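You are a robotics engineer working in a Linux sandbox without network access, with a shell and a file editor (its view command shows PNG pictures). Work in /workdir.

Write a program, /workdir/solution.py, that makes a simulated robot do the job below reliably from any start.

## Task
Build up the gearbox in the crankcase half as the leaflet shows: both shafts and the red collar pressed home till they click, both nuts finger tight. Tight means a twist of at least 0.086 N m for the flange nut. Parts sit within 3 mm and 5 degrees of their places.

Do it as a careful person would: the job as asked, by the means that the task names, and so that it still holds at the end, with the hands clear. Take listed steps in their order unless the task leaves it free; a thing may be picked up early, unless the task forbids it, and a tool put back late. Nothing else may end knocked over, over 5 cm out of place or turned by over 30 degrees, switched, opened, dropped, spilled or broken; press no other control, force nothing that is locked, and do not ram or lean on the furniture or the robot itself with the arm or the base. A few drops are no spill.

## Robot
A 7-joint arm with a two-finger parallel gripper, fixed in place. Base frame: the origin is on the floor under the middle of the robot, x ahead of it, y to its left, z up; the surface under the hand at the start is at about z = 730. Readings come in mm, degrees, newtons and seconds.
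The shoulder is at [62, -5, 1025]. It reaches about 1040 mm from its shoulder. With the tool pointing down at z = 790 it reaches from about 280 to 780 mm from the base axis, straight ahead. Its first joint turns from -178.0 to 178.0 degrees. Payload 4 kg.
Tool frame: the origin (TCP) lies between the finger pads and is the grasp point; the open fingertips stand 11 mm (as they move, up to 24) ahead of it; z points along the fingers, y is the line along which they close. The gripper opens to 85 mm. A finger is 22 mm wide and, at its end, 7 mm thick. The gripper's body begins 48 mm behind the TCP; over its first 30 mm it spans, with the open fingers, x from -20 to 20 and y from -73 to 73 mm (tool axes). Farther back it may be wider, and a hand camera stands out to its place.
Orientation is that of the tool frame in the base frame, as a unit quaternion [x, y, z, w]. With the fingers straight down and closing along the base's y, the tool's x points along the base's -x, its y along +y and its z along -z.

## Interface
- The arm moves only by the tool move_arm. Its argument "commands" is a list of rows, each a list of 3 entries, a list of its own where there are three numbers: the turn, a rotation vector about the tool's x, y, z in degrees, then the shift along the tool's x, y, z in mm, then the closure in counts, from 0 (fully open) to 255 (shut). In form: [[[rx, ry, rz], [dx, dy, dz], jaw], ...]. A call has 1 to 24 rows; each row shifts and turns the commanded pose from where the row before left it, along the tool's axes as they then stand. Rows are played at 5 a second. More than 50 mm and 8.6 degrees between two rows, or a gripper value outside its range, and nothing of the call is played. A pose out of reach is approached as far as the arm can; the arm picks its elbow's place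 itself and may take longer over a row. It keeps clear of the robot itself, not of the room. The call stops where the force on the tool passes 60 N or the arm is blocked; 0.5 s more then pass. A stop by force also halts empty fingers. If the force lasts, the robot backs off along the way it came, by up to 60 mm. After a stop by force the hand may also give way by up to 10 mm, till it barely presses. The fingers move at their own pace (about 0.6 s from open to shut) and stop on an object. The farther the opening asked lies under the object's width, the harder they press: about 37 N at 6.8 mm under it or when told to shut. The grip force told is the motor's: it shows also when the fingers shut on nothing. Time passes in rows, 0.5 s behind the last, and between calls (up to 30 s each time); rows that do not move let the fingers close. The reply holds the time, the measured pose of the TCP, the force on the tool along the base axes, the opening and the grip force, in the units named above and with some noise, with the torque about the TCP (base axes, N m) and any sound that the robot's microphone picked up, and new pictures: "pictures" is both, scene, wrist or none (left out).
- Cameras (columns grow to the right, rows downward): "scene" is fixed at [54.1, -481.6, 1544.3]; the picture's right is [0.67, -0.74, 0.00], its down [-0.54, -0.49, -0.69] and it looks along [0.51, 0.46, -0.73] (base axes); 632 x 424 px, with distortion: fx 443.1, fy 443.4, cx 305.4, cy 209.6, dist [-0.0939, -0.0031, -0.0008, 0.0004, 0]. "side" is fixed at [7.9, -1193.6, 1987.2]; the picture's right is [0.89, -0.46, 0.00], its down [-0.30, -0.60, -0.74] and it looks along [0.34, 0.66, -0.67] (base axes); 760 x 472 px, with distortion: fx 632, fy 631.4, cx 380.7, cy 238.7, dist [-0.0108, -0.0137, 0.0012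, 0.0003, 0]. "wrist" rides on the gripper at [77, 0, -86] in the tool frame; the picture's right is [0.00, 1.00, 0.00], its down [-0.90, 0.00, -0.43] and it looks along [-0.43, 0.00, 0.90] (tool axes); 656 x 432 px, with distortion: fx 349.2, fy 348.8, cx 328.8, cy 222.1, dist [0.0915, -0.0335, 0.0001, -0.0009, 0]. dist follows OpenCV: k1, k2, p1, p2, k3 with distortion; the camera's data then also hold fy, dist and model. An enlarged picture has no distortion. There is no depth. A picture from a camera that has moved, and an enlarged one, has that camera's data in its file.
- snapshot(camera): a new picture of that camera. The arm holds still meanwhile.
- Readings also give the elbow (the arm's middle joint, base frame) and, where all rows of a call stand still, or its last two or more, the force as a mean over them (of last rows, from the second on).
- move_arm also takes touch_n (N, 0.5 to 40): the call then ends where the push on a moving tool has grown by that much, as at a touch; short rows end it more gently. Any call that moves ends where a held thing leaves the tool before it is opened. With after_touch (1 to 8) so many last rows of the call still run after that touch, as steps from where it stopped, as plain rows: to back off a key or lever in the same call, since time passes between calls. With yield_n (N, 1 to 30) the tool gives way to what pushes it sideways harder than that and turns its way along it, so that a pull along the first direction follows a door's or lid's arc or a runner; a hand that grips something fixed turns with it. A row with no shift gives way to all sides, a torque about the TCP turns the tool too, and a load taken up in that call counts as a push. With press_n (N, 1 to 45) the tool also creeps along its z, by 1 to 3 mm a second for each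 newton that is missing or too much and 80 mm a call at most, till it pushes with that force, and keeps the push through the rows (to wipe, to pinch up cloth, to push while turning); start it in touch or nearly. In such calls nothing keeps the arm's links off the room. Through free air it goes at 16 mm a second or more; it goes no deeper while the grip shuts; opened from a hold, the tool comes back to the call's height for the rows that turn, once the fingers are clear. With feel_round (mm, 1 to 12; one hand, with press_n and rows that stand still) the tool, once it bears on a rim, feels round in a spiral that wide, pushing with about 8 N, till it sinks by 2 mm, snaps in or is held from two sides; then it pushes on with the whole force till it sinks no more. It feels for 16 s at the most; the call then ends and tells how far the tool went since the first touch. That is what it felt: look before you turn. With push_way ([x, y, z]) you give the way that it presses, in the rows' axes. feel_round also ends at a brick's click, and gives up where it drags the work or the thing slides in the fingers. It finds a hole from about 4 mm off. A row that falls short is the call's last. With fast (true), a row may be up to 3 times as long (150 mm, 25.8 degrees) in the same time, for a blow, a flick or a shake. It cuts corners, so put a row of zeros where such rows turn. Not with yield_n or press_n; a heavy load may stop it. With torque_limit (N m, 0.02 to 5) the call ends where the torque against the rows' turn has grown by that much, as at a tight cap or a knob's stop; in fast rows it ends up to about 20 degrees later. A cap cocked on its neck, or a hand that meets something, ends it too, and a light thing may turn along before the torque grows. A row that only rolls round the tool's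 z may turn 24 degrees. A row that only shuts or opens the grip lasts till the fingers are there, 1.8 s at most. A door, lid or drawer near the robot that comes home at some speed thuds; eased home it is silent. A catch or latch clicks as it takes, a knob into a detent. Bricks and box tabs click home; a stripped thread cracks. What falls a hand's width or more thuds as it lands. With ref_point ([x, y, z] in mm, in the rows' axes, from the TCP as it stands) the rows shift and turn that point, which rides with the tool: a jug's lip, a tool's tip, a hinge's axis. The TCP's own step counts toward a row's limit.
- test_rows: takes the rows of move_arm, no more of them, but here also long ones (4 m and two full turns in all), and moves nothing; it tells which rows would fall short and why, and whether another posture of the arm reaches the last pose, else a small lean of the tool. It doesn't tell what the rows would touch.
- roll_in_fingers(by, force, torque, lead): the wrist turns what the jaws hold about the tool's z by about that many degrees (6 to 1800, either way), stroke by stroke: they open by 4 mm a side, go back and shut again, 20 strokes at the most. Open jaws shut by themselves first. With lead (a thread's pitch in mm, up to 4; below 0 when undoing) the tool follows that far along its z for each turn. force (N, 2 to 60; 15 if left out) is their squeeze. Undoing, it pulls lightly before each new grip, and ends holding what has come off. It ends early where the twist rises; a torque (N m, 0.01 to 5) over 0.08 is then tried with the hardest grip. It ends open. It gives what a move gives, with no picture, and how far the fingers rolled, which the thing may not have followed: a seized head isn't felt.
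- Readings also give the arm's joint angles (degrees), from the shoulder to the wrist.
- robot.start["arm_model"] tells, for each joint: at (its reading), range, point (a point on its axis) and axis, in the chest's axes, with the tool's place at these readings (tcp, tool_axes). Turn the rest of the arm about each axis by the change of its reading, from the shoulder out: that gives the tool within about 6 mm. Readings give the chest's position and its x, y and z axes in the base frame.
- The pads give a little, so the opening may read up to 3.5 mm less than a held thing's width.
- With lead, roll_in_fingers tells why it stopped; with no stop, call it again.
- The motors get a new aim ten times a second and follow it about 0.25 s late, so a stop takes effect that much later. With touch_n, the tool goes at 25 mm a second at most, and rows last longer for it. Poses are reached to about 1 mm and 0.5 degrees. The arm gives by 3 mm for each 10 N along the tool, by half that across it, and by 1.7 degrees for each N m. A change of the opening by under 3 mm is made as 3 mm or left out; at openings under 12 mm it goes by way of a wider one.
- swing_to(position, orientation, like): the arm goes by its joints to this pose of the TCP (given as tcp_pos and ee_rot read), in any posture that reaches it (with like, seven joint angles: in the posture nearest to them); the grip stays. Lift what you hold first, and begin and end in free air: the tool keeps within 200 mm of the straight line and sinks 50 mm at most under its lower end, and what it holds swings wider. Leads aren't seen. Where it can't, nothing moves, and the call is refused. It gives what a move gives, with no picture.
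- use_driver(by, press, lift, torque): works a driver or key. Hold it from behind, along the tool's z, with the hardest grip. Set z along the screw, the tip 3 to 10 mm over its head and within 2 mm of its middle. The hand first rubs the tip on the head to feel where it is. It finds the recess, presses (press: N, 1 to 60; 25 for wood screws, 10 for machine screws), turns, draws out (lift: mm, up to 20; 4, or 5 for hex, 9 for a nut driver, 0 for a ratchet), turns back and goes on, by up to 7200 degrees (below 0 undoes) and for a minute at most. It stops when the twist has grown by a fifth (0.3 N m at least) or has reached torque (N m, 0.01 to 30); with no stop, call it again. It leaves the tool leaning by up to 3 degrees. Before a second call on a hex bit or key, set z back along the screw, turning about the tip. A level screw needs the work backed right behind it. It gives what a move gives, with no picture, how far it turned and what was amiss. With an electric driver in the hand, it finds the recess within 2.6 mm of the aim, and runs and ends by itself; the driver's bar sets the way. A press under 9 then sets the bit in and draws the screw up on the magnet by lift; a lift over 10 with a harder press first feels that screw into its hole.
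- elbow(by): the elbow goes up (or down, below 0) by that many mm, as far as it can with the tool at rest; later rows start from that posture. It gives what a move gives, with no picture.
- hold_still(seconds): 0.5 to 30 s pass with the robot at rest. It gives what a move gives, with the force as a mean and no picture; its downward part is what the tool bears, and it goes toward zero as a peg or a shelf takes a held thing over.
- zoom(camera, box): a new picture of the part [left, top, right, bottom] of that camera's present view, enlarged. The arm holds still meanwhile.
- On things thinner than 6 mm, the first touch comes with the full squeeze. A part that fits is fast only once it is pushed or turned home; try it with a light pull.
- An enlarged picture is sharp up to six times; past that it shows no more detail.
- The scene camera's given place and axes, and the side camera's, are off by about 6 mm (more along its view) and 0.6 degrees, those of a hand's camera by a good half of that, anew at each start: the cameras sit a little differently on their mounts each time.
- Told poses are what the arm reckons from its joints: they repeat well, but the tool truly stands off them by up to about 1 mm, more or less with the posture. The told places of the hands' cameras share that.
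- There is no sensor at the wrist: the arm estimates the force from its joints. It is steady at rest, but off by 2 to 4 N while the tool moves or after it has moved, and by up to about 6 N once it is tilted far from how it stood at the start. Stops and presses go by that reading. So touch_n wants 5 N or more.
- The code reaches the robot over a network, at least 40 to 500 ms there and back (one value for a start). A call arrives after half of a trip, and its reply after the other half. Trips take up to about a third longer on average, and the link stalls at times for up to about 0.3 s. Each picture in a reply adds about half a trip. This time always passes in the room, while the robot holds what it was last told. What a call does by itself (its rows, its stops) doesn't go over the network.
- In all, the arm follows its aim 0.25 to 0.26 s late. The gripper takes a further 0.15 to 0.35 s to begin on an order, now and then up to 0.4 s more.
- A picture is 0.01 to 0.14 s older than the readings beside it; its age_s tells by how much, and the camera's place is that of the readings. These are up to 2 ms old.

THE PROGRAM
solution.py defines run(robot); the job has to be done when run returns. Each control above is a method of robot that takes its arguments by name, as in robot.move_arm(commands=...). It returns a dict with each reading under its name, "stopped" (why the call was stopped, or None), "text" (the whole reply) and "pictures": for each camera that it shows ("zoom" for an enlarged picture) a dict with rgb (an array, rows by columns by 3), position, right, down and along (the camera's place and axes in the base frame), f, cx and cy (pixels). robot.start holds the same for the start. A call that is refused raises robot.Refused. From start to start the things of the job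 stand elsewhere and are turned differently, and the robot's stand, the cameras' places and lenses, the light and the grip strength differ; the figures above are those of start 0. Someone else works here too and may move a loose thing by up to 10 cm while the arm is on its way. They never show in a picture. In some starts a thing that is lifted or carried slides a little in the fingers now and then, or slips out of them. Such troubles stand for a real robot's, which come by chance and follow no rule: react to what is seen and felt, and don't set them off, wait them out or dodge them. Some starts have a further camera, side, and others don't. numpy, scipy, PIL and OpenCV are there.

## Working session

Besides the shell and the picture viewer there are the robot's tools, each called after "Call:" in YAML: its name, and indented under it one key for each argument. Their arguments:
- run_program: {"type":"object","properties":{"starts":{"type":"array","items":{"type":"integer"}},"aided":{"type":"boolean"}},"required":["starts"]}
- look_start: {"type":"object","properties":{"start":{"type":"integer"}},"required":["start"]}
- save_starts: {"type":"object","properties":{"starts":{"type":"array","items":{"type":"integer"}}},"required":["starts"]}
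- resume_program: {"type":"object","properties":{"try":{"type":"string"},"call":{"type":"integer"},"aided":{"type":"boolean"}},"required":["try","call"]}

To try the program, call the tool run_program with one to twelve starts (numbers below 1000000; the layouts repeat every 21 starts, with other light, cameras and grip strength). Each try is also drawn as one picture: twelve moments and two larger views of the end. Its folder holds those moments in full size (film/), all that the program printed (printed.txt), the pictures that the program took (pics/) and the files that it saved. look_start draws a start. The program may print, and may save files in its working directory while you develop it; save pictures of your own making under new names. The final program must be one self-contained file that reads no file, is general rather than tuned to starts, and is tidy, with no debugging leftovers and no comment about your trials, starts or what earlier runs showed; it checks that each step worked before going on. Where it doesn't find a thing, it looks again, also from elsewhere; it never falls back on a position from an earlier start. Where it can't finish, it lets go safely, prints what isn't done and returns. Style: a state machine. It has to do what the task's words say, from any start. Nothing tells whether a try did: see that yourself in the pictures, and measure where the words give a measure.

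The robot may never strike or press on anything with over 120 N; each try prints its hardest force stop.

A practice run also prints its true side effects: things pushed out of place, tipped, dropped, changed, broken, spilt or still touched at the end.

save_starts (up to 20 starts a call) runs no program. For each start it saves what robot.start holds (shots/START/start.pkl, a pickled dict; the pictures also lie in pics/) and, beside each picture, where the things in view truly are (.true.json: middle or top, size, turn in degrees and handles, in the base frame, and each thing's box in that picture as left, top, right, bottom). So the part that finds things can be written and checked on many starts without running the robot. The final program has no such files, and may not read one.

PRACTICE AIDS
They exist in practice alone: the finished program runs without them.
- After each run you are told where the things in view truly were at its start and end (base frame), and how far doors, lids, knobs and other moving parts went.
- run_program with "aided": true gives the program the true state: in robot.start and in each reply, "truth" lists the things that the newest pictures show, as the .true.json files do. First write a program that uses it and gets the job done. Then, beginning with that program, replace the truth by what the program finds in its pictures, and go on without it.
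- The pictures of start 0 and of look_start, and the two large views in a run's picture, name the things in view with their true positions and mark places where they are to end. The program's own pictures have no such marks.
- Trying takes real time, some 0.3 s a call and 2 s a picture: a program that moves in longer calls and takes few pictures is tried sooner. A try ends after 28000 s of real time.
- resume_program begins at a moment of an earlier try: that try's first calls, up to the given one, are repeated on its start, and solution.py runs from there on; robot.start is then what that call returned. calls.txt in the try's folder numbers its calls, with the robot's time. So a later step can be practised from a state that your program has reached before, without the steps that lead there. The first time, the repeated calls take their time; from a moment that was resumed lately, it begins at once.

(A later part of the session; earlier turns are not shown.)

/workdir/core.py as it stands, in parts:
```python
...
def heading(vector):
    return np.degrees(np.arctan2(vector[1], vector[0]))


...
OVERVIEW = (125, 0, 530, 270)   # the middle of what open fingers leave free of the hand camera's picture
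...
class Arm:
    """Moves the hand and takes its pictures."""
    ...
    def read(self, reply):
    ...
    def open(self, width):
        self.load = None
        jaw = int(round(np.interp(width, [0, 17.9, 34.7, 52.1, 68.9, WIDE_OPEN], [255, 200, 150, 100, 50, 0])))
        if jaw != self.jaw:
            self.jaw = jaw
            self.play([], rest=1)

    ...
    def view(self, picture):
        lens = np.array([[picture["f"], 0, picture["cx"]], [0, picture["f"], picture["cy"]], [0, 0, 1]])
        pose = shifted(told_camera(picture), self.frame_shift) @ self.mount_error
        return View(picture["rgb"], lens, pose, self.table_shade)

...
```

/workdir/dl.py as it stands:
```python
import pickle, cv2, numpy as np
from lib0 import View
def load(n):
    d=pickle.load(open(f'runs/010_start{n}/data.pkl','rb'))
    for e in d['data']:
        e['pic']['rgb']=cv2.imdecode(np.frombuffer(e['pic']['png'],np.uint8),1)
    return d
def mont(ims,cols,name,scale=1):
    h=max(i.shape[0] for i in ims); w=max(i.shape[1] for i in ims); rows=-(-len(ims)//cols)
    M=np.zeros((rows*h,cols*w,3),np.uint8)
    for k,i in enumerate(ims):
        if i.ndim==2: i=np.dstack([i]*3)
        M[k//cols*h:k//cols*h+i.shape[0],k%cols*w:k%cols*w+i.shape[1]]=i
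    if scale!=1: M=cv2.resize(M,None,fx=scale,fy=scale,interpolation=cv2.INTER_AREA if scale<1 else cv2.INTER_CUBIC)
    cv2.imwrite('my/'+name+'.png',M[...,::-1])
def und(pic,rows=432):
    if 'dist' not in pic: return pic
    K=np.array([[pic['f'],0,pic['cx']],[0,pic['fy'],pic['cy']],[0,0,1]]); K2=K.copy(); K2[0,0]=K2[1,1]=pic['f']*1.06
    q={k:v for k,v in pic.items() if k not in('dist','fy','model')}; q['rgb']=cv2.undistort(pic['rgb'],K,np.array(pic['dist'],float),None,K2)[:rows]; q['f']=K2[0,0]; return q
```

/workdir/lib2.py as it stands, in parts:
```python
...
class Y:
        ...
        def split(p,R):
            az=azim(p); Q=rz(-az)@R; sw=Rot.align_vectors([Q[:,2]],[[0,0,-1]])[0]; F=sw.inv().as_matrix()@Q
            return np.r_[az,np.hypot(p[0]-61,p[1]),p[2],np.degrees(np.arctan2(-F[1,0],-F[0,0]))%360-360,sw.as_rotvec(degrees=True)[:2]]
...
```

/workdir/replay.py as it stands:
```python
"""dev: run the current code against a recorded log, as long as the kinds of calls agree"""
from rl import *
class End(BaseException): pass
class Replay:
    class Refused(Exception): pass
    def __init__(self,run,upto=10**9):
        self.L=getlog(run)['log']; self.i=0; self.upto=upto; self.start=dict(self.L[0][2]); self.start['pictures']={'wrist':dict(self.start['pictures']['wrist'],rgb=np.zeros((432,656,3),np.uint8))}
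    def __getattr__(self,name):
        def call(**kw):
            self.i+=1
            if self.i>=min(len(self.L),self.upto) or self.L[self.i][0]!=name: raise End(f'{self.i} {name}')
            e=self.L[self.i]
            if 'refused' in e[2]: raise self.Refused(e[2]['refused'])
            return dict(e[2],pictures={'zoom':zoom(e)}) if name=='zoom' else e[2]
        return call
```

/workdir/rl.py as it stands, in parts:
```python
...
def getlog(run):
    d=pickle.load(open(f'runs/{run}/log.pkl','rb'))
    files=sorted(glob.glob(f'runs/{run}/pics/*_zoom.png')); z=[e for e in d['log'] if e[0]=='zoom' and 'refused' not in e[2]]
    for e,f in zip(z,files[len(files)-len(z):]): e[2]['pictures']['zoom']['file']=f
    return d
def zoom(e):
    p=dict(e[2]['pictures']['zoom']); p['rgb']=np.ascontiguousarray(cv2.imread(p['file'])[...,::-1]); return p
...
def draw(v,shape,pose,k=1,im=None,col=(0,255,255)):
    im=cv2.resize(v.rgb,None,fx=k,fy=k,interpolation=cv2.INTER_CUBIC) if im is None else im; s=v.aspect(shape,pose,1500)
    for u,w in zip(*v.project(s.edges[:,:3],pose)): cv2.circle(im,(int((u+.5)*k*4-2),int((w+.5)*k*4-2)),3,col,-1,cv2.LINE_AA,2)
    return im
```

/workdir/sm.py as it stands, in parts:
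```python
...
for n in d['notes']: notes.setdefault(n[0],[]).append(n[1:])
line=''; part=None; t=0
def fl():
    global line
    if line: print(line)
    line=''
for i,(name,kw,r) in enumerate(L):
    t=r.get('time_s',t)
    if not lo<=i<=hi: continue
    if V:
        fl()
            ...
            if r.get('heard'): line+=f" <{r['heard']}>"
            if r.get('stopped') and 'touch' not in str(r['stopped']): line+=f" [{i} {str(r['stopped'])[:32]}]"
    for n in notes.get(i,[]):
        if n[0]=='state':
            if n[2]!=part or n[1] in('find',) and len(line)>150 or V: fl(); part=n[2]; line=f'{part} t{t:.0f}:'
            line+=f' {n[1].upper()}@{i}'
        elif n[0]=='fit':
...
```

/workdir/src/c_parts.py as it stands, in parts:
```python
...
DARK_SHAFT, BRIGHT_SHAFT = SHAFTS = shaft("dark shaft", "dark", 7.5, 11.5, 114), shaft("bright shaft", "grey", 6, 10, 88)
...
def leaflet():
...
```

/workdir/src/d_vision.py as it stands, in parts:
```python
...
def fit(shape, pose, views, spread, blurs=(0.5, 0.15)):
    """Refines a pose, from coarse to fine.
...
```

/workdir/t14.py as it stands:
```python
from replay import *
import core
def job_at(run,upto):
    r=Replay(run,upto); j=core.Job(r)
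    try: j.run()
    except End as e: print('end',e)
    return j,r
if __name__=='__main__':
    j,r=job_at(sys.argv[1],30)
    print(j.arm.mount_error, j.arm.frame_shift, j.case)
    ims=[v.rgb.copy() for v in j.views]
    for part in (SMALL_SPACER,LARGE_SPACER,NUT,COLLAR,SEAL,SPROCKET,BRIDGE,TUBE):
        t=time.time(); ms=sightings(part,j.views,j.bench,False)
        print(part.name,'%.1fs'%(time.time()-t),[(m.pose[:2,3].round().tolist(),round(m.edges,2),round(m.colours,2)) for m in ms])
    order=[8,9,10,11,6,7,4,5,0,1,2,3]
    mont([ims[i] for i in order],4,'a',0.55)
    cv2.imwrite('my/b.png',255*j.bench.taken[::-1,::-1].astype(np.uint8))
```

Call:
run_program:
  starts: [1,3,5,7,10,12]

```text
start 1: the program ran to its end; ended at 1131 s after 518 calls; force stops 0; side effects: none; picture: runs/015_start1/film.png
truly, at the start (base frame, mm): crankcase half middle [674.0, -3.0, 787.0], turned -69.0 degrees; red ringed bright gear middle [453.0, 144.0, 736.0], turned -107.0 degrees; red ringed dark gear middle [430.0, 226.0, 736.0], turned 77.0 degrees; yellow ringed bright gear middle [753.0, 184.0, 736.0], turned -34.0 degrees; yellow ringed dark gear middle [690.0, -265.0, 736.0], turned 16.0 degrees; green ringed bright gear middle [485.0, 39.0, 736.0], turned -65.0 degrees; green ringed dark gear middle [739.0, 386.0, 736.0], turned 108.0 degrees; blue ringed bright gear middle [760.0, 270.0, 736.0], turned -164.0 degrees; blue ringed dark gear middle [521.0, -66.0, 736.0], turned -162.0 degrees; small bronze spacer middle [470.0, -226.0, 735.0], turned -124.0 degrees; large bronze spacer middle [378.0, 307.0, 735.0], turned 67.0 degrees; distance tube middle [428.0, 440.0, 757.0], turned 127.0 degrees; distance tube middle [458.0,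 -182.0, 757.0], turned 128.0 degrees; bearing bridge middle [832.0, 426.0, 735.0], turned -81.0 degrees; black oil seal middle [819.0, -12.0, 734.0], turned -8.0 degrees; front sprocket middle [376.0, -20.0, 735.0], turned 39.0 degrees
truly, at the end (base frame, mm): crankcase half middle [664.0, -6.0, 787.0], turned -68.0 degrees; red ringed bright gear middle [656.0, 13.0, 768.0], turned 73.0 degrees; red ringed dark gear middle [672.0, -26.0, 768.0], turned 36.0 degrees; yellow ringed bright gear middle [656.0, 13.0, 780.0], turned -90.0 degrees; yellow ringed dark gear middle [671.0, -26.0, 780.0], turned 117.0 degrees; green ringed bright gear middle [656.0, 13.0, 792.0], turned 151.0 degrees; green ringed dark gear middle [672.0, -26.0, 792.0], turned 34.0 degrees; blue ringed bright gear middle [656.0, 13.0, 804.0], turned 121.0 degrees; blue ringed dark gear middle [671.0, -26.0, 804.0], turned 5.0 degrees; small bronze spacer middle [656.0, 13.0, 815.0], turned 28.0 degrees; large bronze spacer middle [672.0, -26.0, 815.0], turned -132.0 degrees; distance tube middle [634.0, 71.0, 793.0], turned -180.0 degrees; distance tube middle [695.0, -84.0, 793.0], turned 99.0 degrees; bearing bridge middle [672.0, 297.0, 735.0], turned -48.0 degrees; black oil seal middle [819.0, -12.0, 734.0], turned -8.0 degrees; front sprocket middle [376.0, -20.0, 735.0], turned 39.0 degrees
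Not done: bearing bridge, oil seal, flange nut, flange nut, front sprocket, red collar

start 3: the program ran to its end; ended at 1054 s after 633 calls; force stops 0; side effects: none; picture: runs/015_start3/film.png
truly, at the start (base frame, mm): crankcase half middle [619.0, 13.0, 787.0], turned -90.0 degrees; red ringed bright gear middle [458.0, 16.0, 736.0], turned 71.0 degrees; red ringed dark gear middle [597.0, 415.0, 736.0], turned 116.0 degrees; yellow ringed bright gear middle [485.0, 140.0, 736.0], turned -95.0 degrees; yellow ringed dark gear middle [475.0, -91.0, 736.0], turned -59.0 degrees; green ringed bright gear middle [577.0, -251.0, 736.0], turned -158.0 degrees; green ringed dark gear middle [735.0, 68.0, 736.0], turned 25.0 degrees; blue ringed bright gear middle [553.0, 253.0, 736.0], turned 20.0 degrees; blue ringed dark gear middle [653.0, -290.0, 736.0], turned 130.0 degrees; small bronze spacer middle [700.0, -230.0, 735.0], turned 102.0 degrees; large bronze spacer middle [792.0, 289.0, 735.0], turned 176.0 degrees; distance tube middle [783.0, 336.0, 757.0], turned 65.0 degrees; distance tube middle [658.0, -229.0, 757.0], turned 115.0 degrees; bearing bridge middle [773.0, -82.0, 735.0], turned 69.0 degrees; black oil seal middle [505.0, -269.0, 734.0], turned 169.0 degrees; front sprocket middle [823.0, 66.0, 735.0], turned -86.0 degrees
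truly, at the end (base frame, mm): crankcase half middle [617.0, 12.0, 787.0], turned -90.0 degrees; red ringed bright gear middle [617.0, 34.0, 768.0], turned -96.0 degrees; red ringed dark gear middle [617.0, -9.0, 768.0], turned 125.0 degrees; yellow ringed bright gear middle [617.0, 33.0, 780.0], turned -49.0 degrees; yellow ringed dark gear middle [617.0, -9.0, 780.0], turned 111.0 degrees; green ringed bright gear middle [617.0, 34.0, 792.0], turned -15.0 degrees; green ringed dark gear middle [617.0, -8.0, 792.0], turned 112.0 degrees; blue ringed bright gear middle [617.0, 33.0, 804.0], turned 108.0 degrees; blue ringed dark gear middle [617.0, -9.0, 804.0], turned -88.0 degrees; small bronze spacer middle [616.0, 33.0, 815.0], turned -99.0 degrees; large bronze spacer middle [617.0, -9.0, 815.0], turned 73.0 degrees; distance tube middle [617.0, 95.0, 793.0], turned -31.0 degrees; distance tube middle [617.0, -71.0, 793.0], turned 77.0 degrees; bearing bridge middle [617.0, 12.0, 826.0], turned -90.0 degrees; black oil seal middle [505.0, -269.0, 734.0], turned 169.0 degrees; front sprocket middle [823.0, 66.0, 735.0], turned -86.0 degrees
The green ringed dark gear slipped from the fingers.
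Not done: bearing bridge, oil seal, flange nut, flange nut, front sprocket, red collar

start 5: the program ran to its end; ended at 1607 s after 637 calls; force stops 0; side effects: none; picture: runs/015_start5/film.png
truly, at the start (base frame, mm): crankcase half middle [644.0, 31.0, 787.0], turned -89.0 degrees; red ringed bright gear middle [573.0, -179.0, 736.0], turned 12.0 degrees; red ringed dark gear middle [446.0, 215.0, 736.0], turned -137.0 degrees; yellow ringed bright gear middle [655.0, 262.0, 736.0], turned -30.0 degrees; yellow ringed dark gear middle [492.0, -128.0, 736.0], turned -153.0 degrees; green ringed bright gear middle [605.0, -247.0, 736.0], turned 133.0 degrees; green ringed dark gear middle [404.0, 312.0, 736.0], turned 59.0 degrees; blue ringed bright gear middle [480.0, 51.0, 736.0], turned -12.0 degrees; blue ringed dark gear middle [570.0, 247.0, 736.0], turned -98.0 degrees; small bronze spacer middle [441.0, -297.0, 735.0], turned -45.0 degrees; large bronze spacer middle [630.0, 336.0, 735.0], turned -37.0 degrees; distance tube middle [743.0, 122.0, 757.0], turned 160.0 degrees; distance tube middle [664.0, -173.0, 757.0], turned 57.0 degrees; bearing bridge middle [790.0, -98.0, 735.0], turned 115.0 degrees; black oil seal middle [804.0, -269.0, 734.0], turned -64.0 degrees; front sprocket middle [519.0, -292.0, 735.0], turned -149.0 degrees
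truly, at the end (base frame, mm): crankcase half middle [641.0, 30.0, 787.0], turned -89.0 degrees; red ringed bright gear middle [641.0, 52.0, 768.0], turned -173.0 degrees; red ringed dark gear middle [641.0, 9.0, 768.0], turned -5.0 degrees; yellow ringed bright gear middle [641.0, 52.0, 780.0], turned 63.0 degrees; yellow ringed dark gear middle [641.0, 9.0, 780.0], turned -95.0 degrees; green ringed bright gear middle [640.0, 52.0, 792.0], turned -156.0 degrees; green ringed dark gear middle [641.0, 9.0, 792.0], turned 125.0 degrees; blue ringed bright gear middle [640.0, 52.0, 804.0], turned -58.0 degrees; blue ringed dark gear middle [641.0, 10.0, 804.0], turned 1.0 degrees; small bronze spacer middle [640.0, 51.0, 815.0], turned 107.0 degrees; large bronze spacer middle [641.0, 10.0, 815.0], turned 38.0 degrees; distance tube middle [641.0, -52.0, 793.0], turned 161.0 degrees; distance tube middle [640.0, 114.0, 793.0], turned 152.0 degrees; bearing bridge middle [640.0, 30.0, 826.0], turned -90.0 degrees; black oil seal middle [641.0, 9.0, 835.0], turned -124.0 degrees; front sprocket middle [641.0, 9.0, 844.0], turned -65.0 degrees

start 7: the program ran to its end; ended at 380 s after 248 calls; force stops 0; side effects: none; picture: runs/015_start7/film.png
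truly, at the start (base frame, mm): crankcase half middle [624.0, 128.0, 787.0], turned -180.0 degrees; red ringed bright gear middle [576.0, -19.0, 736.0], turned -44.0 degrees; red ringed dark gear middle [624.0, 363.0, 736.0], turned -91.0 degrees; yellow ringed bright gear middle [456.0, 362.0, 736.0], turned 75.0 degrees; yellow ringed dark gear middle [586.0, 264.0, 736.0], turned 20.0 degrees; green ringed bright gear middle [669.0, -27.0, 736.0], turned -33.0 degrees; green ringed dark gear middle [544.0, 400.0, 736.0], turned 44.0 degrees; blue ringed bright gear middle [774.0, 410.0, 736.0], turned 175.0 degrees; blue ringed dark gear middle [398.0, -204.0, 736.0], turned -91.0 degrees; small bronze spacer middle [570.0, -199.0, 735.0], turned 24.0 degrees; large bronze spacer middle [451.0, 98.0, 735.0], turned -167.0 degrees; distance tube middle [458.0, 424.0, 757.0], turned -142.0 degrees; distance tube middle [392.0, -17.0, 757.0], turned 137.0 degrees; bearing bridge middle [819.0, -67.0, 735.0], turned -86.0 degrees; black oil seal middle [621.0, -274.0, 734.0], turned 77.0 degrees; front sprocket middle [712.0, -132.0, 735.0], turned -78.0 degrees
truly, at the end (base frame, mm): crankcase half middle [624.0, 128.0, 787.0], turned -180.0 degrees; red ringed bright gear middle [576.0, -19.0, 736.0], turned -44.0 degrees; red ringed dark gear middle [624.0, 363.0, 736.0], turned -91.0 degrees; yellow ringed bright gear middle [456.0, 362.0, 736.0], turned 75.0 degrees; yellow ringed dark gear middle [586.0, 264.0, 736.0], turned 20.0 degrees; green ringed bright gear middle [669.0, -27.0, 736.0], turned -33.0 degrees; green ringed dark gear middle [544.0, 400.0, 736.0], turned 44.0 degrees; blue ringed bright gear middle [774.0, 410.0, 736.0], turned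 175.0 degrees; blue ringed dark gear middle [398.0, -204.0, 736.0], turned -91.0 degrees; small bronze spacer middle [570.0, -199.0, 735.0], turned 24.0 degrees; large bronze spacer middle [451.0, 98.0, 735.0], turned -167.0 degrees; distance tube middle [458.0, 424.0, 757.0], turned -142.0 degrees; distance tube middle [392.0, -17.0, 757.0], turned 137.0 degrees; bearing bridge middle [819.0, -67.0, 735.0], turned -86.0 degrees; black oil seal middle [621.0, -274.0, 734.0], turned 77.0 degrees; front sprocket middle [712.0, -132.0, 735.0], turned -78.0 degrees
Not done: bright shaft, red ringed bright gear, red ringed dark gear, yellow ringed bright gear, yellow ringed dark gear, green ringed bright gear, green ringed dark gear, blue ringed bright gear, blue ringed dark gear, distance tube, distance tube, small spacer, large spacer, bearing bridge, oil seal, flange nut, flange nut, front sprocket, red collar

start 10: the program ran to its end; ended at 911 s after 584 calls; force stops 0; side effects: none; picture: runs/015_start10/film.png
truly, at the start (base frame, mm): crankcase half middle [638.0, 8.0, 787.0], turned -91.0 degrees; red ringed bright gear middle [494.0, -305.0, 736.0], turned 166.0 degrees; red ringed dark gear middle [341.0, 210.0, 736.0], turned -32.0 degrees; yellow ringed bright gear middle [661.0, 298.0, 736.0], turned 103.0 degrees; yellow ringed dark gear middle [490.0, -154.0, 736.0], turned 152.0 degrees; green ringed bright gear middle [613.0, -297.0, 736.0], turned -70.0 degrees; green ringed dark gear middle [526.0, 220.0, 736.0], turned 83.0 degrees; blue ringed bright gear middle [475.0, 30.0, 736.0], turned 124.0 degrees; blue ringed dark gear middle [558.0, -385.0, 736.0], turned 46.0 degrees; small bronze spacer middle [467.0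, -70.0, 735.0], turned 82.0 degrees; large bronze spacer middle [503.0, 152.0, 735.0], turned -174.0 degrees; distance tube middle [594.0, 199.0, 757.0], turned -30.0 degrees; distance tube middle [412.0, -223.0, 757.0], turned 61.0 degrees; bearing bridge middle [810.0, -23.0, 735.0], turned -85.0 degrees; black oil seal middle [679.0, -369.0, 734.0], turned 176.0 degrees; front sprocket middle [764.0, -217.0, 735.0], turned -172.0 degrees
truly, at the end (base frame, mm): crankcase half middle [638.0, 8.0, 787.0], turned -91.0 degrees; red ringed bright gear middle [638.0, 30.0, 768.0], turned -54.0 degrees; red ringed dark gear middle [638.0, -12.0, 768.0], turned 12.0 degrees; yellow ringed bright gear middle [638.0, 29.0, 780.0], turned -153.0 degrees; yellow ringed dark gear middle [637.0, -13.0, 780.0], turned -121.0 degrees; green ringed bright gear middle [638.0, 29.0, 792.0], turned 59.0 degrees; green ringed dark gear middle [638.0, -13.0, 792.0], turned -171.0 degrees; blue ringed bright gear middle [638.0, 29.0, 804.0], turned -81.0 degrees; blue ringed dark gear middle [638.0, -13.0, 804.0], turned -154.0 degrees; small bronze spacer middle [638.0, 29.0, 815.0], turned 31.0 degrees; large bronze spacer middle [638.0, -13.0, 815.0], turned -39.0 degrees; distance tube middle [639.0, 91.0, 793.0], turned 78.0 degrees; distance tube middle [637.0, -75.0, 793.0], turned 15.0 degrees; bearing bridge middle [638.0, 8.0, 826.0], turned -91.0 degrees; black oil seal middle [679.0, -369.0, 734.0], turned 176.0 degrees; front sprocket middle [764.0, -217.0, 735.0], turned -172.0 degrees
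Not done: bearing bridge, oil seal, flange nut, flange nut, front sprocket, red collar

start 12: the program ran to its end; ended at 961 s after 613 calls; force stops 0; side effects: none; picture: runs/015_start12/film.png
truly, at the start (base frame, mm): crankcase half middle [597.0, -66.0, 787.0], turned -180.0 degrees; red ringed bright gear middle [399.0, -324.0, 736.0], turned 149.0 degrees; red ringed dark gear middle [554.0, 309.0, 736.0], turned 13.0 degrees; yellow ringed bright gear middle [523.0, 121.0, 736.0], turned 39.0 degrees; yellow ringed dark gear middle [445.0, -254.0, 736.0], turned 91.0 degrees; green ringed bright gear middle [738.0, -219.0, 736.0], turned -177.0 degrees; green ringed dark gear middle [809.0, 105.0, 736.0], turned 171.0 degrees; blue ringed bright gear middle [649.0, 88.0, 736.0], turned -141.0 degrees; blue ringed dark gear middle [592.0, -196.0, 736.0], turned -141.0 degrees; small bronze spacer middle [770.0, -303.0, 735.0], turned 114.0 degrees; large bronze spacer middle [584.0, 97.0, 735.0], turned 174.0 degrees; distance tube middle [424.0, 98.0, 757.0], turned 72.0 degrees; distance tube middle [560.0, -258.0, 757.0], turned 18.0 degrees; bearing bridge middle [788.0, -65.0, 735.0], turned -110.0 degrees; black oil seal middle [502.0, -372.0, 734.0], turned 103.0 degrees; front sprocket middle [717.0, -432.0, 735.0], turned -33.0 degrees
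truly, at the end (base frame, mm): crankcase half middle [598.0, -66.0, 787.0], turned -180.0 degrees; red ringed bright gear middle [619.0, -66.0, 768.0], turned -132.0 degrees; red ringed dark gear middle [576.0, -66.0, 768.0], turned -19.0 degrees; yellow ringed bright gear middle [619.0, -66.0, 780.0], turned -14.0 degrees; yellow ringed dark gear middle [576.0, -65.0, 780.0], turned 111.0 degrees; green ringed bright gear middle [619.0, -65.0, 792.0], turned 177.0 degrees; green ringed dark gear middle [577.0, -66.0, 792.0], turned -136.0 degrees; blue ringed bright gear middle [619.0, -65.0, 804.0], turned 150.0 degrees; blue ringed dark gear middle [577.0, -66.0, 804.0], turned -147.0 degrees; small bronze spacer middle [619.0, -65.0, 815.0], turned 81.0 degrees; large bronze spacer middle [576.0, -65.0, 815.0], turned -122.0 degrees; distance tube middle [681.0, -66.0, 793.0], turned -43.0 degrees; distance tube middle [515.0, -66.0, 793.0], turned 48.0 degrees; bearing bridge middle [598.0, -66.0, 826.0], turned -180.0 degrees; black oil seal middle [502.0, -372.0, 734.0], turned 103.0 degrees; front sprocket middle [717.0, -432.0, 735.0], turned -33.0 degrees
Not done: bearing bridge, oil seal, flange nut, flange nut, front sprocket, red collar
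```

```bash
cd /workdir; python3 - <<'EOF'
s=open('sm.py').read()
s=s.replace('''    if line: print(line)
''','''    if line:
        import re
        st=''.join(w[:2] for w in re.findall(r' ([A-Z_]{4,})@',line))
        if V or '-a' in sys.argv or '[' in line or st not in('FIPICATHCHNE','FIPICATHCHPRCHNE','FIPICATHCHTICHNE','STSUFICA'): print(line)
        else: print(line.split(':')[0][:4]+'..'+' '.join(re.findall(r'level=(\\S+)',line)),end='; ')
''').replace("'touch' not in str(r['stopped'])","'changed by as much' not in str(r['stopped']) and 'torque asked' not in str(r['stopped'])").replace(" or n[1] in('find',) and len(line)>150","")
s=s.replace("if n[2]!=part or V:","if n[2]!=part or V or re_next:").replace("line+=f' {n[1].upper()}@{i}'","line+=f' {n[1].upper()}@{i}'; re_next=n[1] in('next','calibrate') and 'SURVEY@1 ' in line or n[1]=='next'").replace("line=''; part=None; t=0","line=''; part=None; t=0; re_next=False")
s+="print()\n"
open('sm.py','w').write(s)
EOF
for n in 1 3 5 7 10 12; do echo "== $n"; python3 sm.py 015_start$n | cut -c1-700; done
```

```text
== 1
dark..; dark..2.0 0.75; brig..2.25 1.0; red ..-0.75; red ..0.0; yellow ringed bright gear t302: FIND@147 PICK@150 CARRY@155 THREAD@159 [166 stopped in row 3: it sank and be] CHECK@167 level=1.25 NEXT@172
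yellow ringed dark gear t360: FIND@172 PICK@175 CARRY@180 THREAD@184 CHECK@193 level=6.0 MESH@198 CHECK@209 level=0.5 NEXT@214
gree..-0.5; gree..0.0; blue..0.25; blue ringed dark gear t612: FIND@296 PICK@299 CARRY@305 THREAD@310 [317 stopped in row 3: it sank and be] [319 stopped in row 3: it sank and be] [321 stopped in row 3: it sank and be] CHECK@322 level=6.75 MESH@327 CHECK@338 level=1.5 NEXT@343
dist..-2.5; dist..0.5; smal..-0.5; larg..-0.5; bearing bridge t939: FIND@440 PICK@443 RAKE@443 SURVEY@443 FIND_CASE@461 FIND@461 PICK@464 RAKE@464 FIND@470 PICK@475 RAKE@475 FIND@481 PICK@486 RAKE@486 FIND@492 PICK@497 RAKE@497 FIND@504 PICK@509 RAKE@509 FINISH@516

== 3
dark..; dark..1.75 1.25; brig..1.75 1.25; red ..0.5; red ..0.75; yell..0.75; yell..0.0; gree..0.75; green ringed dark gear t390: FIND@225 PICK@228 CARRY@233 [234 stopped in row 8: the held thing] CHECK@234 level=None SURVEY@239 FIND_CASE@257 FIND@257 PICK@260 CARRY@265 THREAD@269 CHECK@274 level=0.25 NEXT@279
blue..0.5; blue ringed dark gear t516: FIND@305 PICK@308 CARRY@313 THREAD@317 [325 stopped in row 3: it sank and be] [327 stopped in row 3: it sank and be] [329 stopped in row 3: it sank and be] CHECK@330 level=6.75 MESH@335 CHECK@346 level=1.25 NEXT@351
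dist..0.5; dist..-1.25; smal..0.75; larg..-0.25; bearing bridge t800: FIND@451 PICK@454 CARRY@460 THREAD@464 CHECK@472 SURVEY@476 FIND_CASE@494 SURVEY@494 FIND_CASE@518 CALIBRATE@518 SURVEY@528 FIND_CASE@546 SURVEY@546 FIND_CASE@570 CALIBRATE@570 SURVEY@580 FIND_CASE@598 SURVEY@598 FIND_CASE@622 CALIBRATE@622 FINISH@632

== 5
dark..; dark..2.75 1.25; bright shaft t122: FIND@68 PICK@71 CARRY@76 THREAD@80 [86 stopped in row 3: it sank and be] CHECK@89 level=2.5 PRESS@94 <snap> CHECK@103 level=1.75 NEXT@109
red ..0.0; red ..1.25; yell..1.25; yell..0.75; gree..0.75; green ringed dark gear t466: FIND@228 PICK@231 FIND@238 PICK@243 CARRY@250 THREAD@254 [262 stopped in row 3: it sank and be] CHECK@263 level=7.5 MESH@268 CHECK@279 level=1.25 NEXT@284
blue..0.0; blue..1.25; dist..0.0; dist..0.0; smal..1.25; larg..-0.25; bearing bridge t876: FIND@430 PICK@433 CARRY@439 THREAD@443 CHECK@449 SURVEY@453 FIND_CASE@471 CHECK@471 level=0.25 NEXT@474
oil seal t953: FIND@474 PICK@477 CARRY@482 THREAD@486 [493 stopped in row 3: it sank and be] CHECK@494 level=-0.75 NEXT@499
flan..6.75 -1.75; flan..6.0 -2.0; fron..-0.75; red ..0.25 -0.75;  t1602: FINISH@636

== 7
dark..; dark..3.0 1.0; bright shaft t98: FIND@65 PICK@68 CARRY@73 THREAD@77 UNBLOCK@79 CARRY@81 SET_DOWN@84 FIND@88 PICK@93 CARRY@98 SET_DOWN@102 FIND@107 SURVEY@125 FIND_CASE@143 FIND@143 SURVEY@155 FIND_CASE@180 FIND@180 SURVEY@192 FIND_CASE@210 FIND@210 SURVEY@222 FIND_CASE@247 FINISH@247

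== 10
dark..; dark..3.0 1.0; brig..2.0 1.25; red ..1.75; red ..-0.5; yell..-0.5; yell..1.0; gree..0.25; gree..-0.25; blue..-0.5; blue..0.0; dist..2.25; dist..-0.75; smal..0.75; larg..-0.5; bearing bridge t678: FIND@405 PICK@408 CARRY@413 THREAD@417 CHECK@423 SURVEY@427 FIND_CASE@445 SURVEY@445 FIND_CASE@469 CALIBRATE@469 SURVEY@479 FIND_CASE@497 SURVEY@497 FIND_CASE@521 CALIBRATE@521 SURVEY@531 FIND_CASE@549 SURVEY@549 FIND_CASE@573 CALIBRATE@573 FINISH@583

== 12
dark..; dark..3.75 2.75; brig..2.5 1.0; red ..1.25; red ringed dark gear t210: FIND@134 PICK@137 FIND@143 PICK@148 CARRY@154 THREAD@158 CHECK@167 level=0.25 NEXT@172
yellow ringed bright gear t274: FIND@172 PICK@175 CARRY@181 THREAD@185 [189 stopped in row 3: it sank and be] CHECK@190 level=1.0 NEXT@195
yell..1.75; gree..1.0; gree..1.0; blue..1.0; blue..0.75; dist..0.25; dist..1.25; small spacer t598: FIND@358 PICK@361 CARRY@366 THREAD@370 [375 stopped in row 3: it sank and be] CHECK@376 level=1.75 NEXT@381
larg..1.0; bearing bridge t680: FIND@406 PICK@409 CARRY@414 THREAD@418 CHECK@422 SURVEY@426 FIND_CASE@444 CALIBRATE@444 SURVEY@454 FIND_CASE@478 CALIBRATE@478 SURVEY@488 FIND_CASE@506 CALIBRATE@506 SURVEY@516 FIND_CASE@540 CALIBRATE@540 SURVEY@550 FIND_CASE@568 CALIBRATE@568 SURVEY@578 FIND_CASE@602 CALIBRATE@602 FINISH@612
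```

```bash
cd /workdir && python3 sm.py 015_start1 440 492 -v | grep -v zoom | cut -c1-170 | grep -v "^bearing" | head -60; python3 - <<'EOF'
from rl import *
d=getlog('015_start1'); L=d['log']
for n in d['notes']:
    if n[1]=='fit' and n[2]=='case' and n[0]>30: print(n[0],n[6][:2,3].round(1),round(heading(n[6][:3,0]),1),end=' | ')
print()
for n in d['notes']:
    if n[1]=='fit' and n[2]=='bearing bridge': print(n[0],n[6][:2,3].round(1),round(heading(n[6][:3,0]),1),round(n[3],2),end=' | ')
mont([zoom(L[i])['rgb'] for i in range(441,516) if L[i][0]=='zoom' and L[i][1]['box']==list(OVERVIEW)],3,'a',0.7)
EOF
```

```text
 level=-0.5
large spacer t939: NEXT@440
441 move 14  t948 [751.1 379.6 968.2] F [ 1.8 -0.9  0.7] w85.3   
 (bearing bridge 1.43 0.94 0.9 d0.1) (bearing bridge 1.04 0.56 1.0 d1.7)
444 move 13  t954 [ 392.2  157.7 1061.5] F [2.3 0.5 0.7] w85.3   
447 move 12  t959 [ 391.  -189.5 1061.9] F [3.  1.  0.3] w85.3   
450 move 7  t962 [ 563.  -190.2 1060.2] F [ 1.1 -0.3  0.2] w85.3   
453 move 12  t967 [ 562.   159.3 1060.8] F [ 1.5 -0.6  0.7] w85.3   
456 move 7  t970 [ 732.4  160.2 1059.2] F [0.9 0.  0.2] w85.3   
459 move 11  t975 [ 721.5 -186.3 1057.9] F [1.1 0.3 1.2] w85.3   
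462 move 18  t984 [750.1 379.2 967. ] F [1.6 0.5 0.9] w85.3   
 (bearing bridge 1.43 0.94 0.9 d0.2) (bearing bridge 1.03 0.57 0.9 d1.7)
465 move 1  t988 [750.2 378.9 967. ] F [1.7 0.6 0.9] w60.5   
466 move 9  t991 [871.  425.7 895.3] F [ 0.9 -1.3  1.5] w60.5   
467 move 13 {'touch_n': 9} t997 [871.2 424.2 772.3] F [ 1.5 -0.4  2.1] w60.5   
468 move 7 {'touch_n': 8} t999 [870.7 425.5 751.4] F [1.9 0.3 2.1] w60.5   
469 move 20 {'touch_n': 14} t1004 [791.9 427.6 756.9] F [ 4.3 -1.1  4.6] w60.5   
470 move 2  t1006 [799.1 427.5 754. ] F [ 0.8 -0.5  0.8] w60.5   
471 move 1  t1011 [799.3 427.1 753.4] F [ 2.2 -0.7  1.3] w85.3   
472 move 8  t1014 [799.1 425.8 890.3] F [ 1.3  0.  -0.4] w85.3   
473 move 9  t1017 [693.4 393.3 977.3] F [ 2.  -0.2  1.3] w85.3   
 (bearing bridge 1.49 0.95 0.9 d0.1) (bearing bridge 1.08 0.57 0.9 d1.8)
476 move 1  t1021 [693.4 393.4 977.2] F [ 2.1 -0.1  1.2] w60.5   
477 move 9  t1024 [823.7 520.4 895.2] F [ 1.7 -0.9  0.5] w60.5   
478 move 13 {'touch_n': 9} t1029 [823.2 519.5 771.8] F [0.7 0.2 2.1] w60.5   
479 move 7 {'touch_n': 8} t1032 [823.3 519.8 752.1] F [1.3 0.3 1.1] w60.5   
480 move 20 {'touch_n': 14} t1037 [785.5 448.5 753.1] F [1.9 1.7 2.9] w60.5   
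481 move 2  t1038 [787.9 456.8 751.9] F [ 0.8 -1.1  1.2] w60.5   
482 move 1  t1042 [788.4 456.3 752.4] F [ 1.3 -0.7  0.8] w85.3   
483 move 8  t1044 [788.4 457.8 891.5] F [ 2.5 -0.1  0.7] w85.3   
484 move 10  t1047 [690.9 335.  980.9] F [1.5 0.5 0.9] w85.3   
 (bearing bridge 1.47 0.96 0.8 d0.1) (bearing bridge 0.96 0.51 0.9 d1.5)
487 move 1  t1051 [690.7 335.2 980.7] F [1.6 0.5 0.8] w60.5   
488 move 6  t1053 [804.8 408.2 897.5] F [2.2 0.  1. ] w60.5   
489 move 13 {'touch_n': 9} t1059 [805.3 408.5 774.8] F [ 1.5 -0.3  1.6] w60.5   
490 move 7 {'touch_n': 8} t1062 [805.3 408.3 754.2] F [ 1.8 -0.6  1.4] w60.5   
491 move 11 {'touch_n': 14} t1065 [776.  382.  754.6] F [3.8 1.  2.6] w60.5   
492 move 2  t1066 [781.8 387.2 753.6] F [ 1.5 -1.9  0.4] w60.5   

40 [674.5  -3. ] -68.4 | 51 [674.6  -2.9] -68.4 | 65 [674.7  -2.7] -68.4 | 77 [674.5  -2.7] -68.4 | 87 [674.6  -2.5] -68.4 | 99 [674.5  -2.7] -68.4 | 112 [674.8  -3.1] -68.4 | 122 [674.5  -2.6] -68.5 | 135 [674.5  -2.8] -68.4 | 146 [674.7  -2.7] -68.5 | 158 [674.8  -2.9] -68.6 | 171 [671.1  -4. ] -67.6 | 183 [670.8  -4.2] -67.3 | 197 [670.8  -4.1] -67.4 | 213 [670.5  -4.1] -67.4 | 227 [671.   -4.5] -67.6 | 240 [670.7  -4.1] -67.6 | 254 [671.   -4.5] -67.5 | 267 [670.9  -4.1] -67.4 | 282 [671.3  -4.2] -67.7 | 295 [670.9  -4. ] -67.5 | 309 [670.5  -4.5] -67.5 | 326 [663.9  -6.4] -68.5 | 342 [663.7  -6. ] -68.3 | 354 [663.8  -6.1] -68.1 | 366 [664.2  -5.9] -68.3 | 378 [663.8  -6.8] -68.4 | 392 [664.   -6.1] -68.4 | 404 [663.9  -6.4] -68.3 | 417 [664.   -6.2] -68.4 | 429 [663.8  -6.4] -68.2 | 439 [663.9  -6.1] -68.4 | 
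443 [832.  425.7] -80.8 1.43 | 443 [831.7 427.4] 99.1 1.04 | 464 [831.9 425.7] -80.9 1.43 | 464 [831.6 427.4] 99.0 1.03 | 475 [774.2 430.8] -91.0 1.49 | 475 [774.2 432.6] 88.9 1.08 | 486 [761.  367.8] -78.3 1.47 | 486 [761.4 366.3] 101.7 0.96 | 497 [747.3 353.7] -65.3 1.51 | 497 [748.1 351.9] 114.6 0.94 | 509 [717.4 339.4] -63.2 1.53 | 509 [716.5 341. ] 116.8 0.96 | 
```

View /workdir/my/a.png

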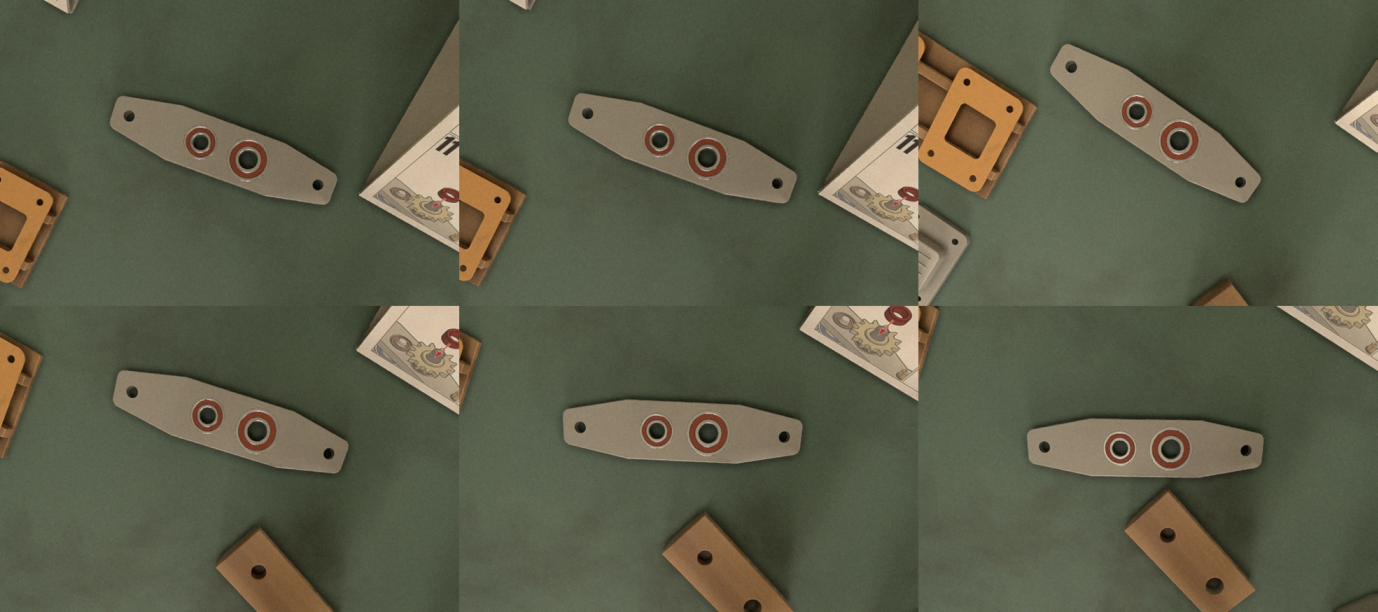

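```bash
cd /workdir && python3 sm.py 015_start7 68 107 -v | grep -v zoom | cut -c1-200 | grep -v "^bright"; python3 - <<'EOF'
from rl import *
d=getlog('015_start7'); L=d['log']
print(L[78][2]['text'][:700])
ims=[]
for n in d['notes']:
    if n[1]=='fit' and n[2]=='bright shaft' and n[0]<110:
        ims.append(zoom(L[n[0]])['rgb'])
mont(ims[:6],3,'a',0.7)
EOF
```

```text
 (bright shaft 1.41 1.00 0.0 d0.4)
69 move 1  t104 [672.5 313.1 996.1] F [ 0.  -1.4 -0.2] w21.2   
70 move 5  t106 [702.2 326.9 899.7] F [ 0.1  0.5 -0.7] w21.2   
71 move 5 {'touch_n': 9} t108 [701.6 327.2 858.5] F [ 0.1 -0.2  1.6] w21.2   
72 move 12 {'touch_n': 9} t111 [702.1 327.1 826.1] F [ 1.3 -0.2  0.5] w21.2   
73 move 1  t112 [702.1 327.3 826.5] F [ 1.4 -0.1  0.7] w11.9   
74 move 8  t114 [702.7 327.5 959.4] F [ 0.8  0.6 -0.2] w11.9   
75 move 8  t116 [641.8 128.2 959.2] F [-0.5 -0.9 -0.6] w11.9   
 (case 1.24 0.98 0.5 d1.4)
 (bright shaft 0.85 0.94 0.0 d5.6)
78 move 13 {'touch_n': 9} t122 [627.7 133.1 852.8] F [ 3.5  0.7 -0.3] w11.9 stopped in row 13: the force on the tool changed by as much as was ask  
79 move 2 {'touch_n': 9} t124 [627.6 133.1 852.7] F [3.8 0.4 0.5] w11.9 stopped in row 2: the force on the tool changed by as much as was aske  
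80 move 7  t126 [625.9 133.2 955.8] F [ 0.8  0.6 -3.1] w11.9   
81 swin 0  t128 [ 449.3   91.6 1040.4] F [ 2.6  0.  -1.6] w11.9   
82 move 14  t132 [648.4 103.8 953.5] F [-1.1 -2.8  0.2] w11.9   
 (case 1.20 0.97 0.6 d1.1)
 (bright shaft 0.64 1.00 0.0 d7.6)
85 move 23  t137 [471.8 -50.1 954.3] F [ 0.7  0.7 -0.8] w11.9   
86 move 13 {'touch_n': 9} t143 [470.9 -50.1 829.7] F [ 2.1 -0.9  0. ] w11.9   
87 move 12 {'touch_n': 6} t146 [472.2 -49.9 812.9] F [0.9 1.6 1.4] w11.9 stopped in row 10: the force on the tool changed by as much as was ask  
88 move 1  t147 [472.2 -49.9 812.9] F [1.1 1.7 1.3] w21.5   
89 move 1  t155 [472.2 -49.9 812.9] F [1.  1.9 1.2] w85.3   
90 move 6  t157 [471.5 -49.7 891.2] F [ 0.2  0.5 -1.5] w85.3   
91 move 9  t159 [475.  -67.9 987.1] F [-0.7 -0.9 -0.3] w85.3   
 (bright shaft 0.87 0.97 1.0 d0.4)
94 move 1  t162 [474.9 -67.9 986.9] F [-0.7 -1.1 -0.5] w21.5   
95 move 19  t166 [446.6   9.1 899.6] F [ 0.7 -0.8  0. ] w21.5   
96 move 13 {'touch_n': 9} t172 [446.7   8.2 777.4] F [0.9 0.2 1.5] w21.5   
97 move 8 {'touch_n': 9} t174 [446.9   8.4 756.5] F [ 0.8  0.  -0.3] w21.5   
98 move 1  t175 [446.8   8.9 756.7] F [ 0.9  0.2 -0.5] w11.6   
99 move 8  t177 [447.7   8.6 903.1] F [-0.6  1.3 -1.2] w11.6   
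100 move 14  t181 [650.8 110.2 957.7] F [-0.9 -3.7 -0.3] w11.6   
 (case 1.32 0.99 0.4 d1.2)
 (bright shaft 0.66 0.97 0.2 d13.2)
103 move 24  t187 [517.4 -35.9 957.5] F [ 2.7  0.2 -0.7] w11.6   
104 move 7  t189 [484.7 -57.3 957.5] F [ 1.2  2.3 -2.2] w11.6   
105 move 13 {'touch_n': 9} t194 [485.5 -56.8 831.1] F [ 1.  -0.6  0.1] w11.6   
106 move 11 {'touch_n': 6} t197 [485.4 -56.1 815.1] F [ 1.  -1.   1.2] w11.6 stopped in row 11: the force on the tool changed by as much as was ask  
107 move 1  t198 [485.4 -56.2 815.1] F [ 1.  -1.1  0.9] w20.9   

time_s: 122.4
tcp_pos: [627.7, 133.1, 852.8]
ee_rot: [0.971, -0.117, 0.204, 0.034]
force: [3.5, 0.7, -0.3]
ft_torque: [-0.12, 0.16, -0.16]
gripper_width: 11.9
grip_force: 33.8
joint angles: [39.9, 39.9, 30.5, 98.4, -12.7, 26.2, -22.3]
elbow: [272.9, 169.9, 1345.1]
joints allow a turn about the tool's z of: [200.0, -260.0]
chest position: [0.1, -0.1, 1024.6]
chest axes: [[1.0, 0.0, -0.0001], [0.0, 1.0, 0.0], [0.0001, 0.0, 1.0]]
stopped in row 13: the force on the tool changed by as much as was asked; the commanded pose now lies on the row's line, as far along as the tool got
```

View /workdir/my/a.png

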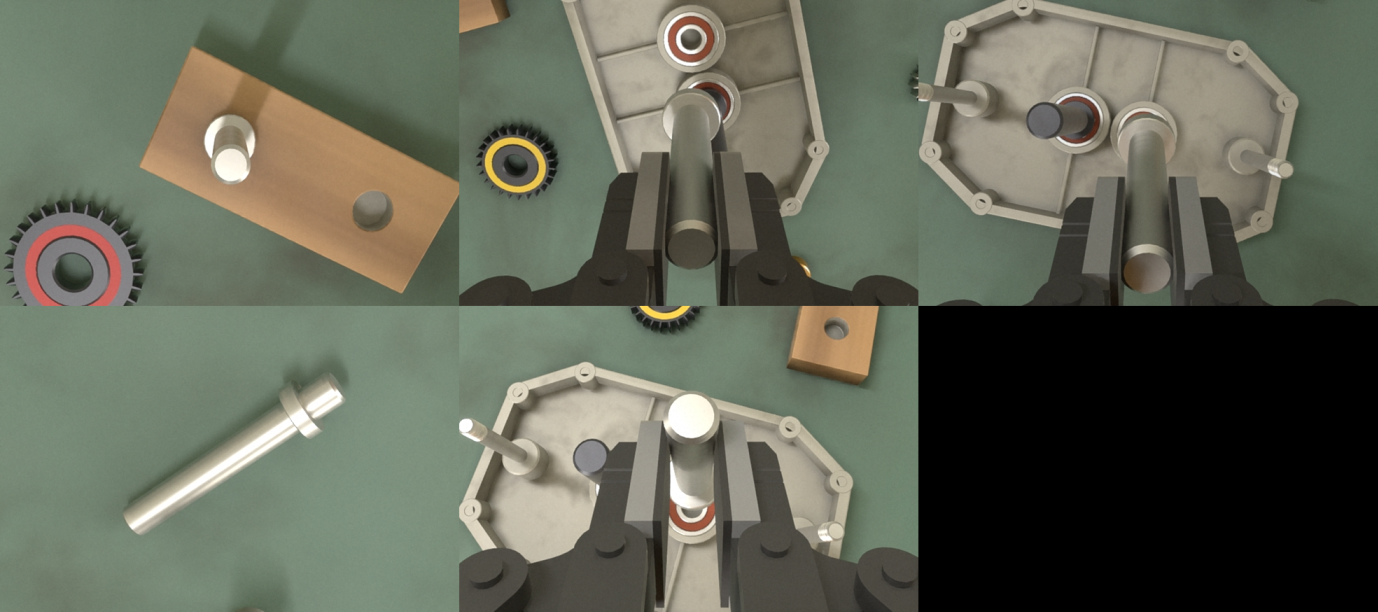

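```bash
cd /workdir && cat > t17.py <<'EOF'
from t14 import *
import os
def cached_job(run):
    f=f'runs/{run}/job.pkl'
    if not os.path.exists(f):
        j,r=job_at(run,30); a=j.arm; pickle.dump((a.mount,a.mount_error,a.frame_shift,a.table_shade,j.case),open(f,'wb'))
    r=Replay(run); a=Arm(r); a.mount,a.mount_error,a.frame_shift,a.table_shade,case=pickle.load(open(f,'rb')); return a,case
PARTS={s.part.name:s.part for s in leaflet()}
def last_reading(L,i):
    while 'tcp_pos' not in L[i][2]: i-=1
    return L[i][2]
def inhand(run):
    d=getlog(run); L=d['log']; a,case=cached_job(run); st=None
    for n in d['notes']:
        if n[1]=='state': st=n[2]
        if n[1]=='fit' and st=='carry' and n[2]!='case':
            r=last_reading(L,n[0]); yield n[0],PARTS[n[2]],a.view(zoom(L[n[0]])),tcp(r),r['gripper_width'],n[5],n[6],n[3],n[4]
if __name__=='__main__':
    ims=[]
    for i,part,v,hand,w,p0,p1,e,c in inhand('015_start7'):
        if part is BRIGHT_SHAFT:
            im=draw(v,part.shape,p0); ims.append(draw(v,part.shape,p1,im=im,col=(255,0,255)))
            print(i,(np.linalg.inv(hand)@p0)[:3,[2,3]].T.ravel(),(np.linalg.inv(hand)@p1)[:3,[2,3]].T.ravel(),fit(part.shape,p0,[v],[.5,.5,.5,0,.5,0],(.4,.15)).edges)
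    mont([im[:,130:530] for im in ims],3,'a',1.2)
EOF
python3 t17.py
```

```text
end 30 move_arm
77 [ 0.13 -0.   -0.99 -7.64  0.   84.21] [  0.42   0.02  -0.91 -12.62  -0.03  81.74] 1.1620206
84 [  0.42   0.02  -0.91 -12.62  -0.03  81.74] [  0.47   0.03  -0.88 -14.15  -0.5   89.12] 0.8075622
102 [  0.7   -0.    -0.71 -45.61   0.    71.23] [  0.76   0.01  -0.65 -55.67  -1.19  79.69] 0.6877645
```

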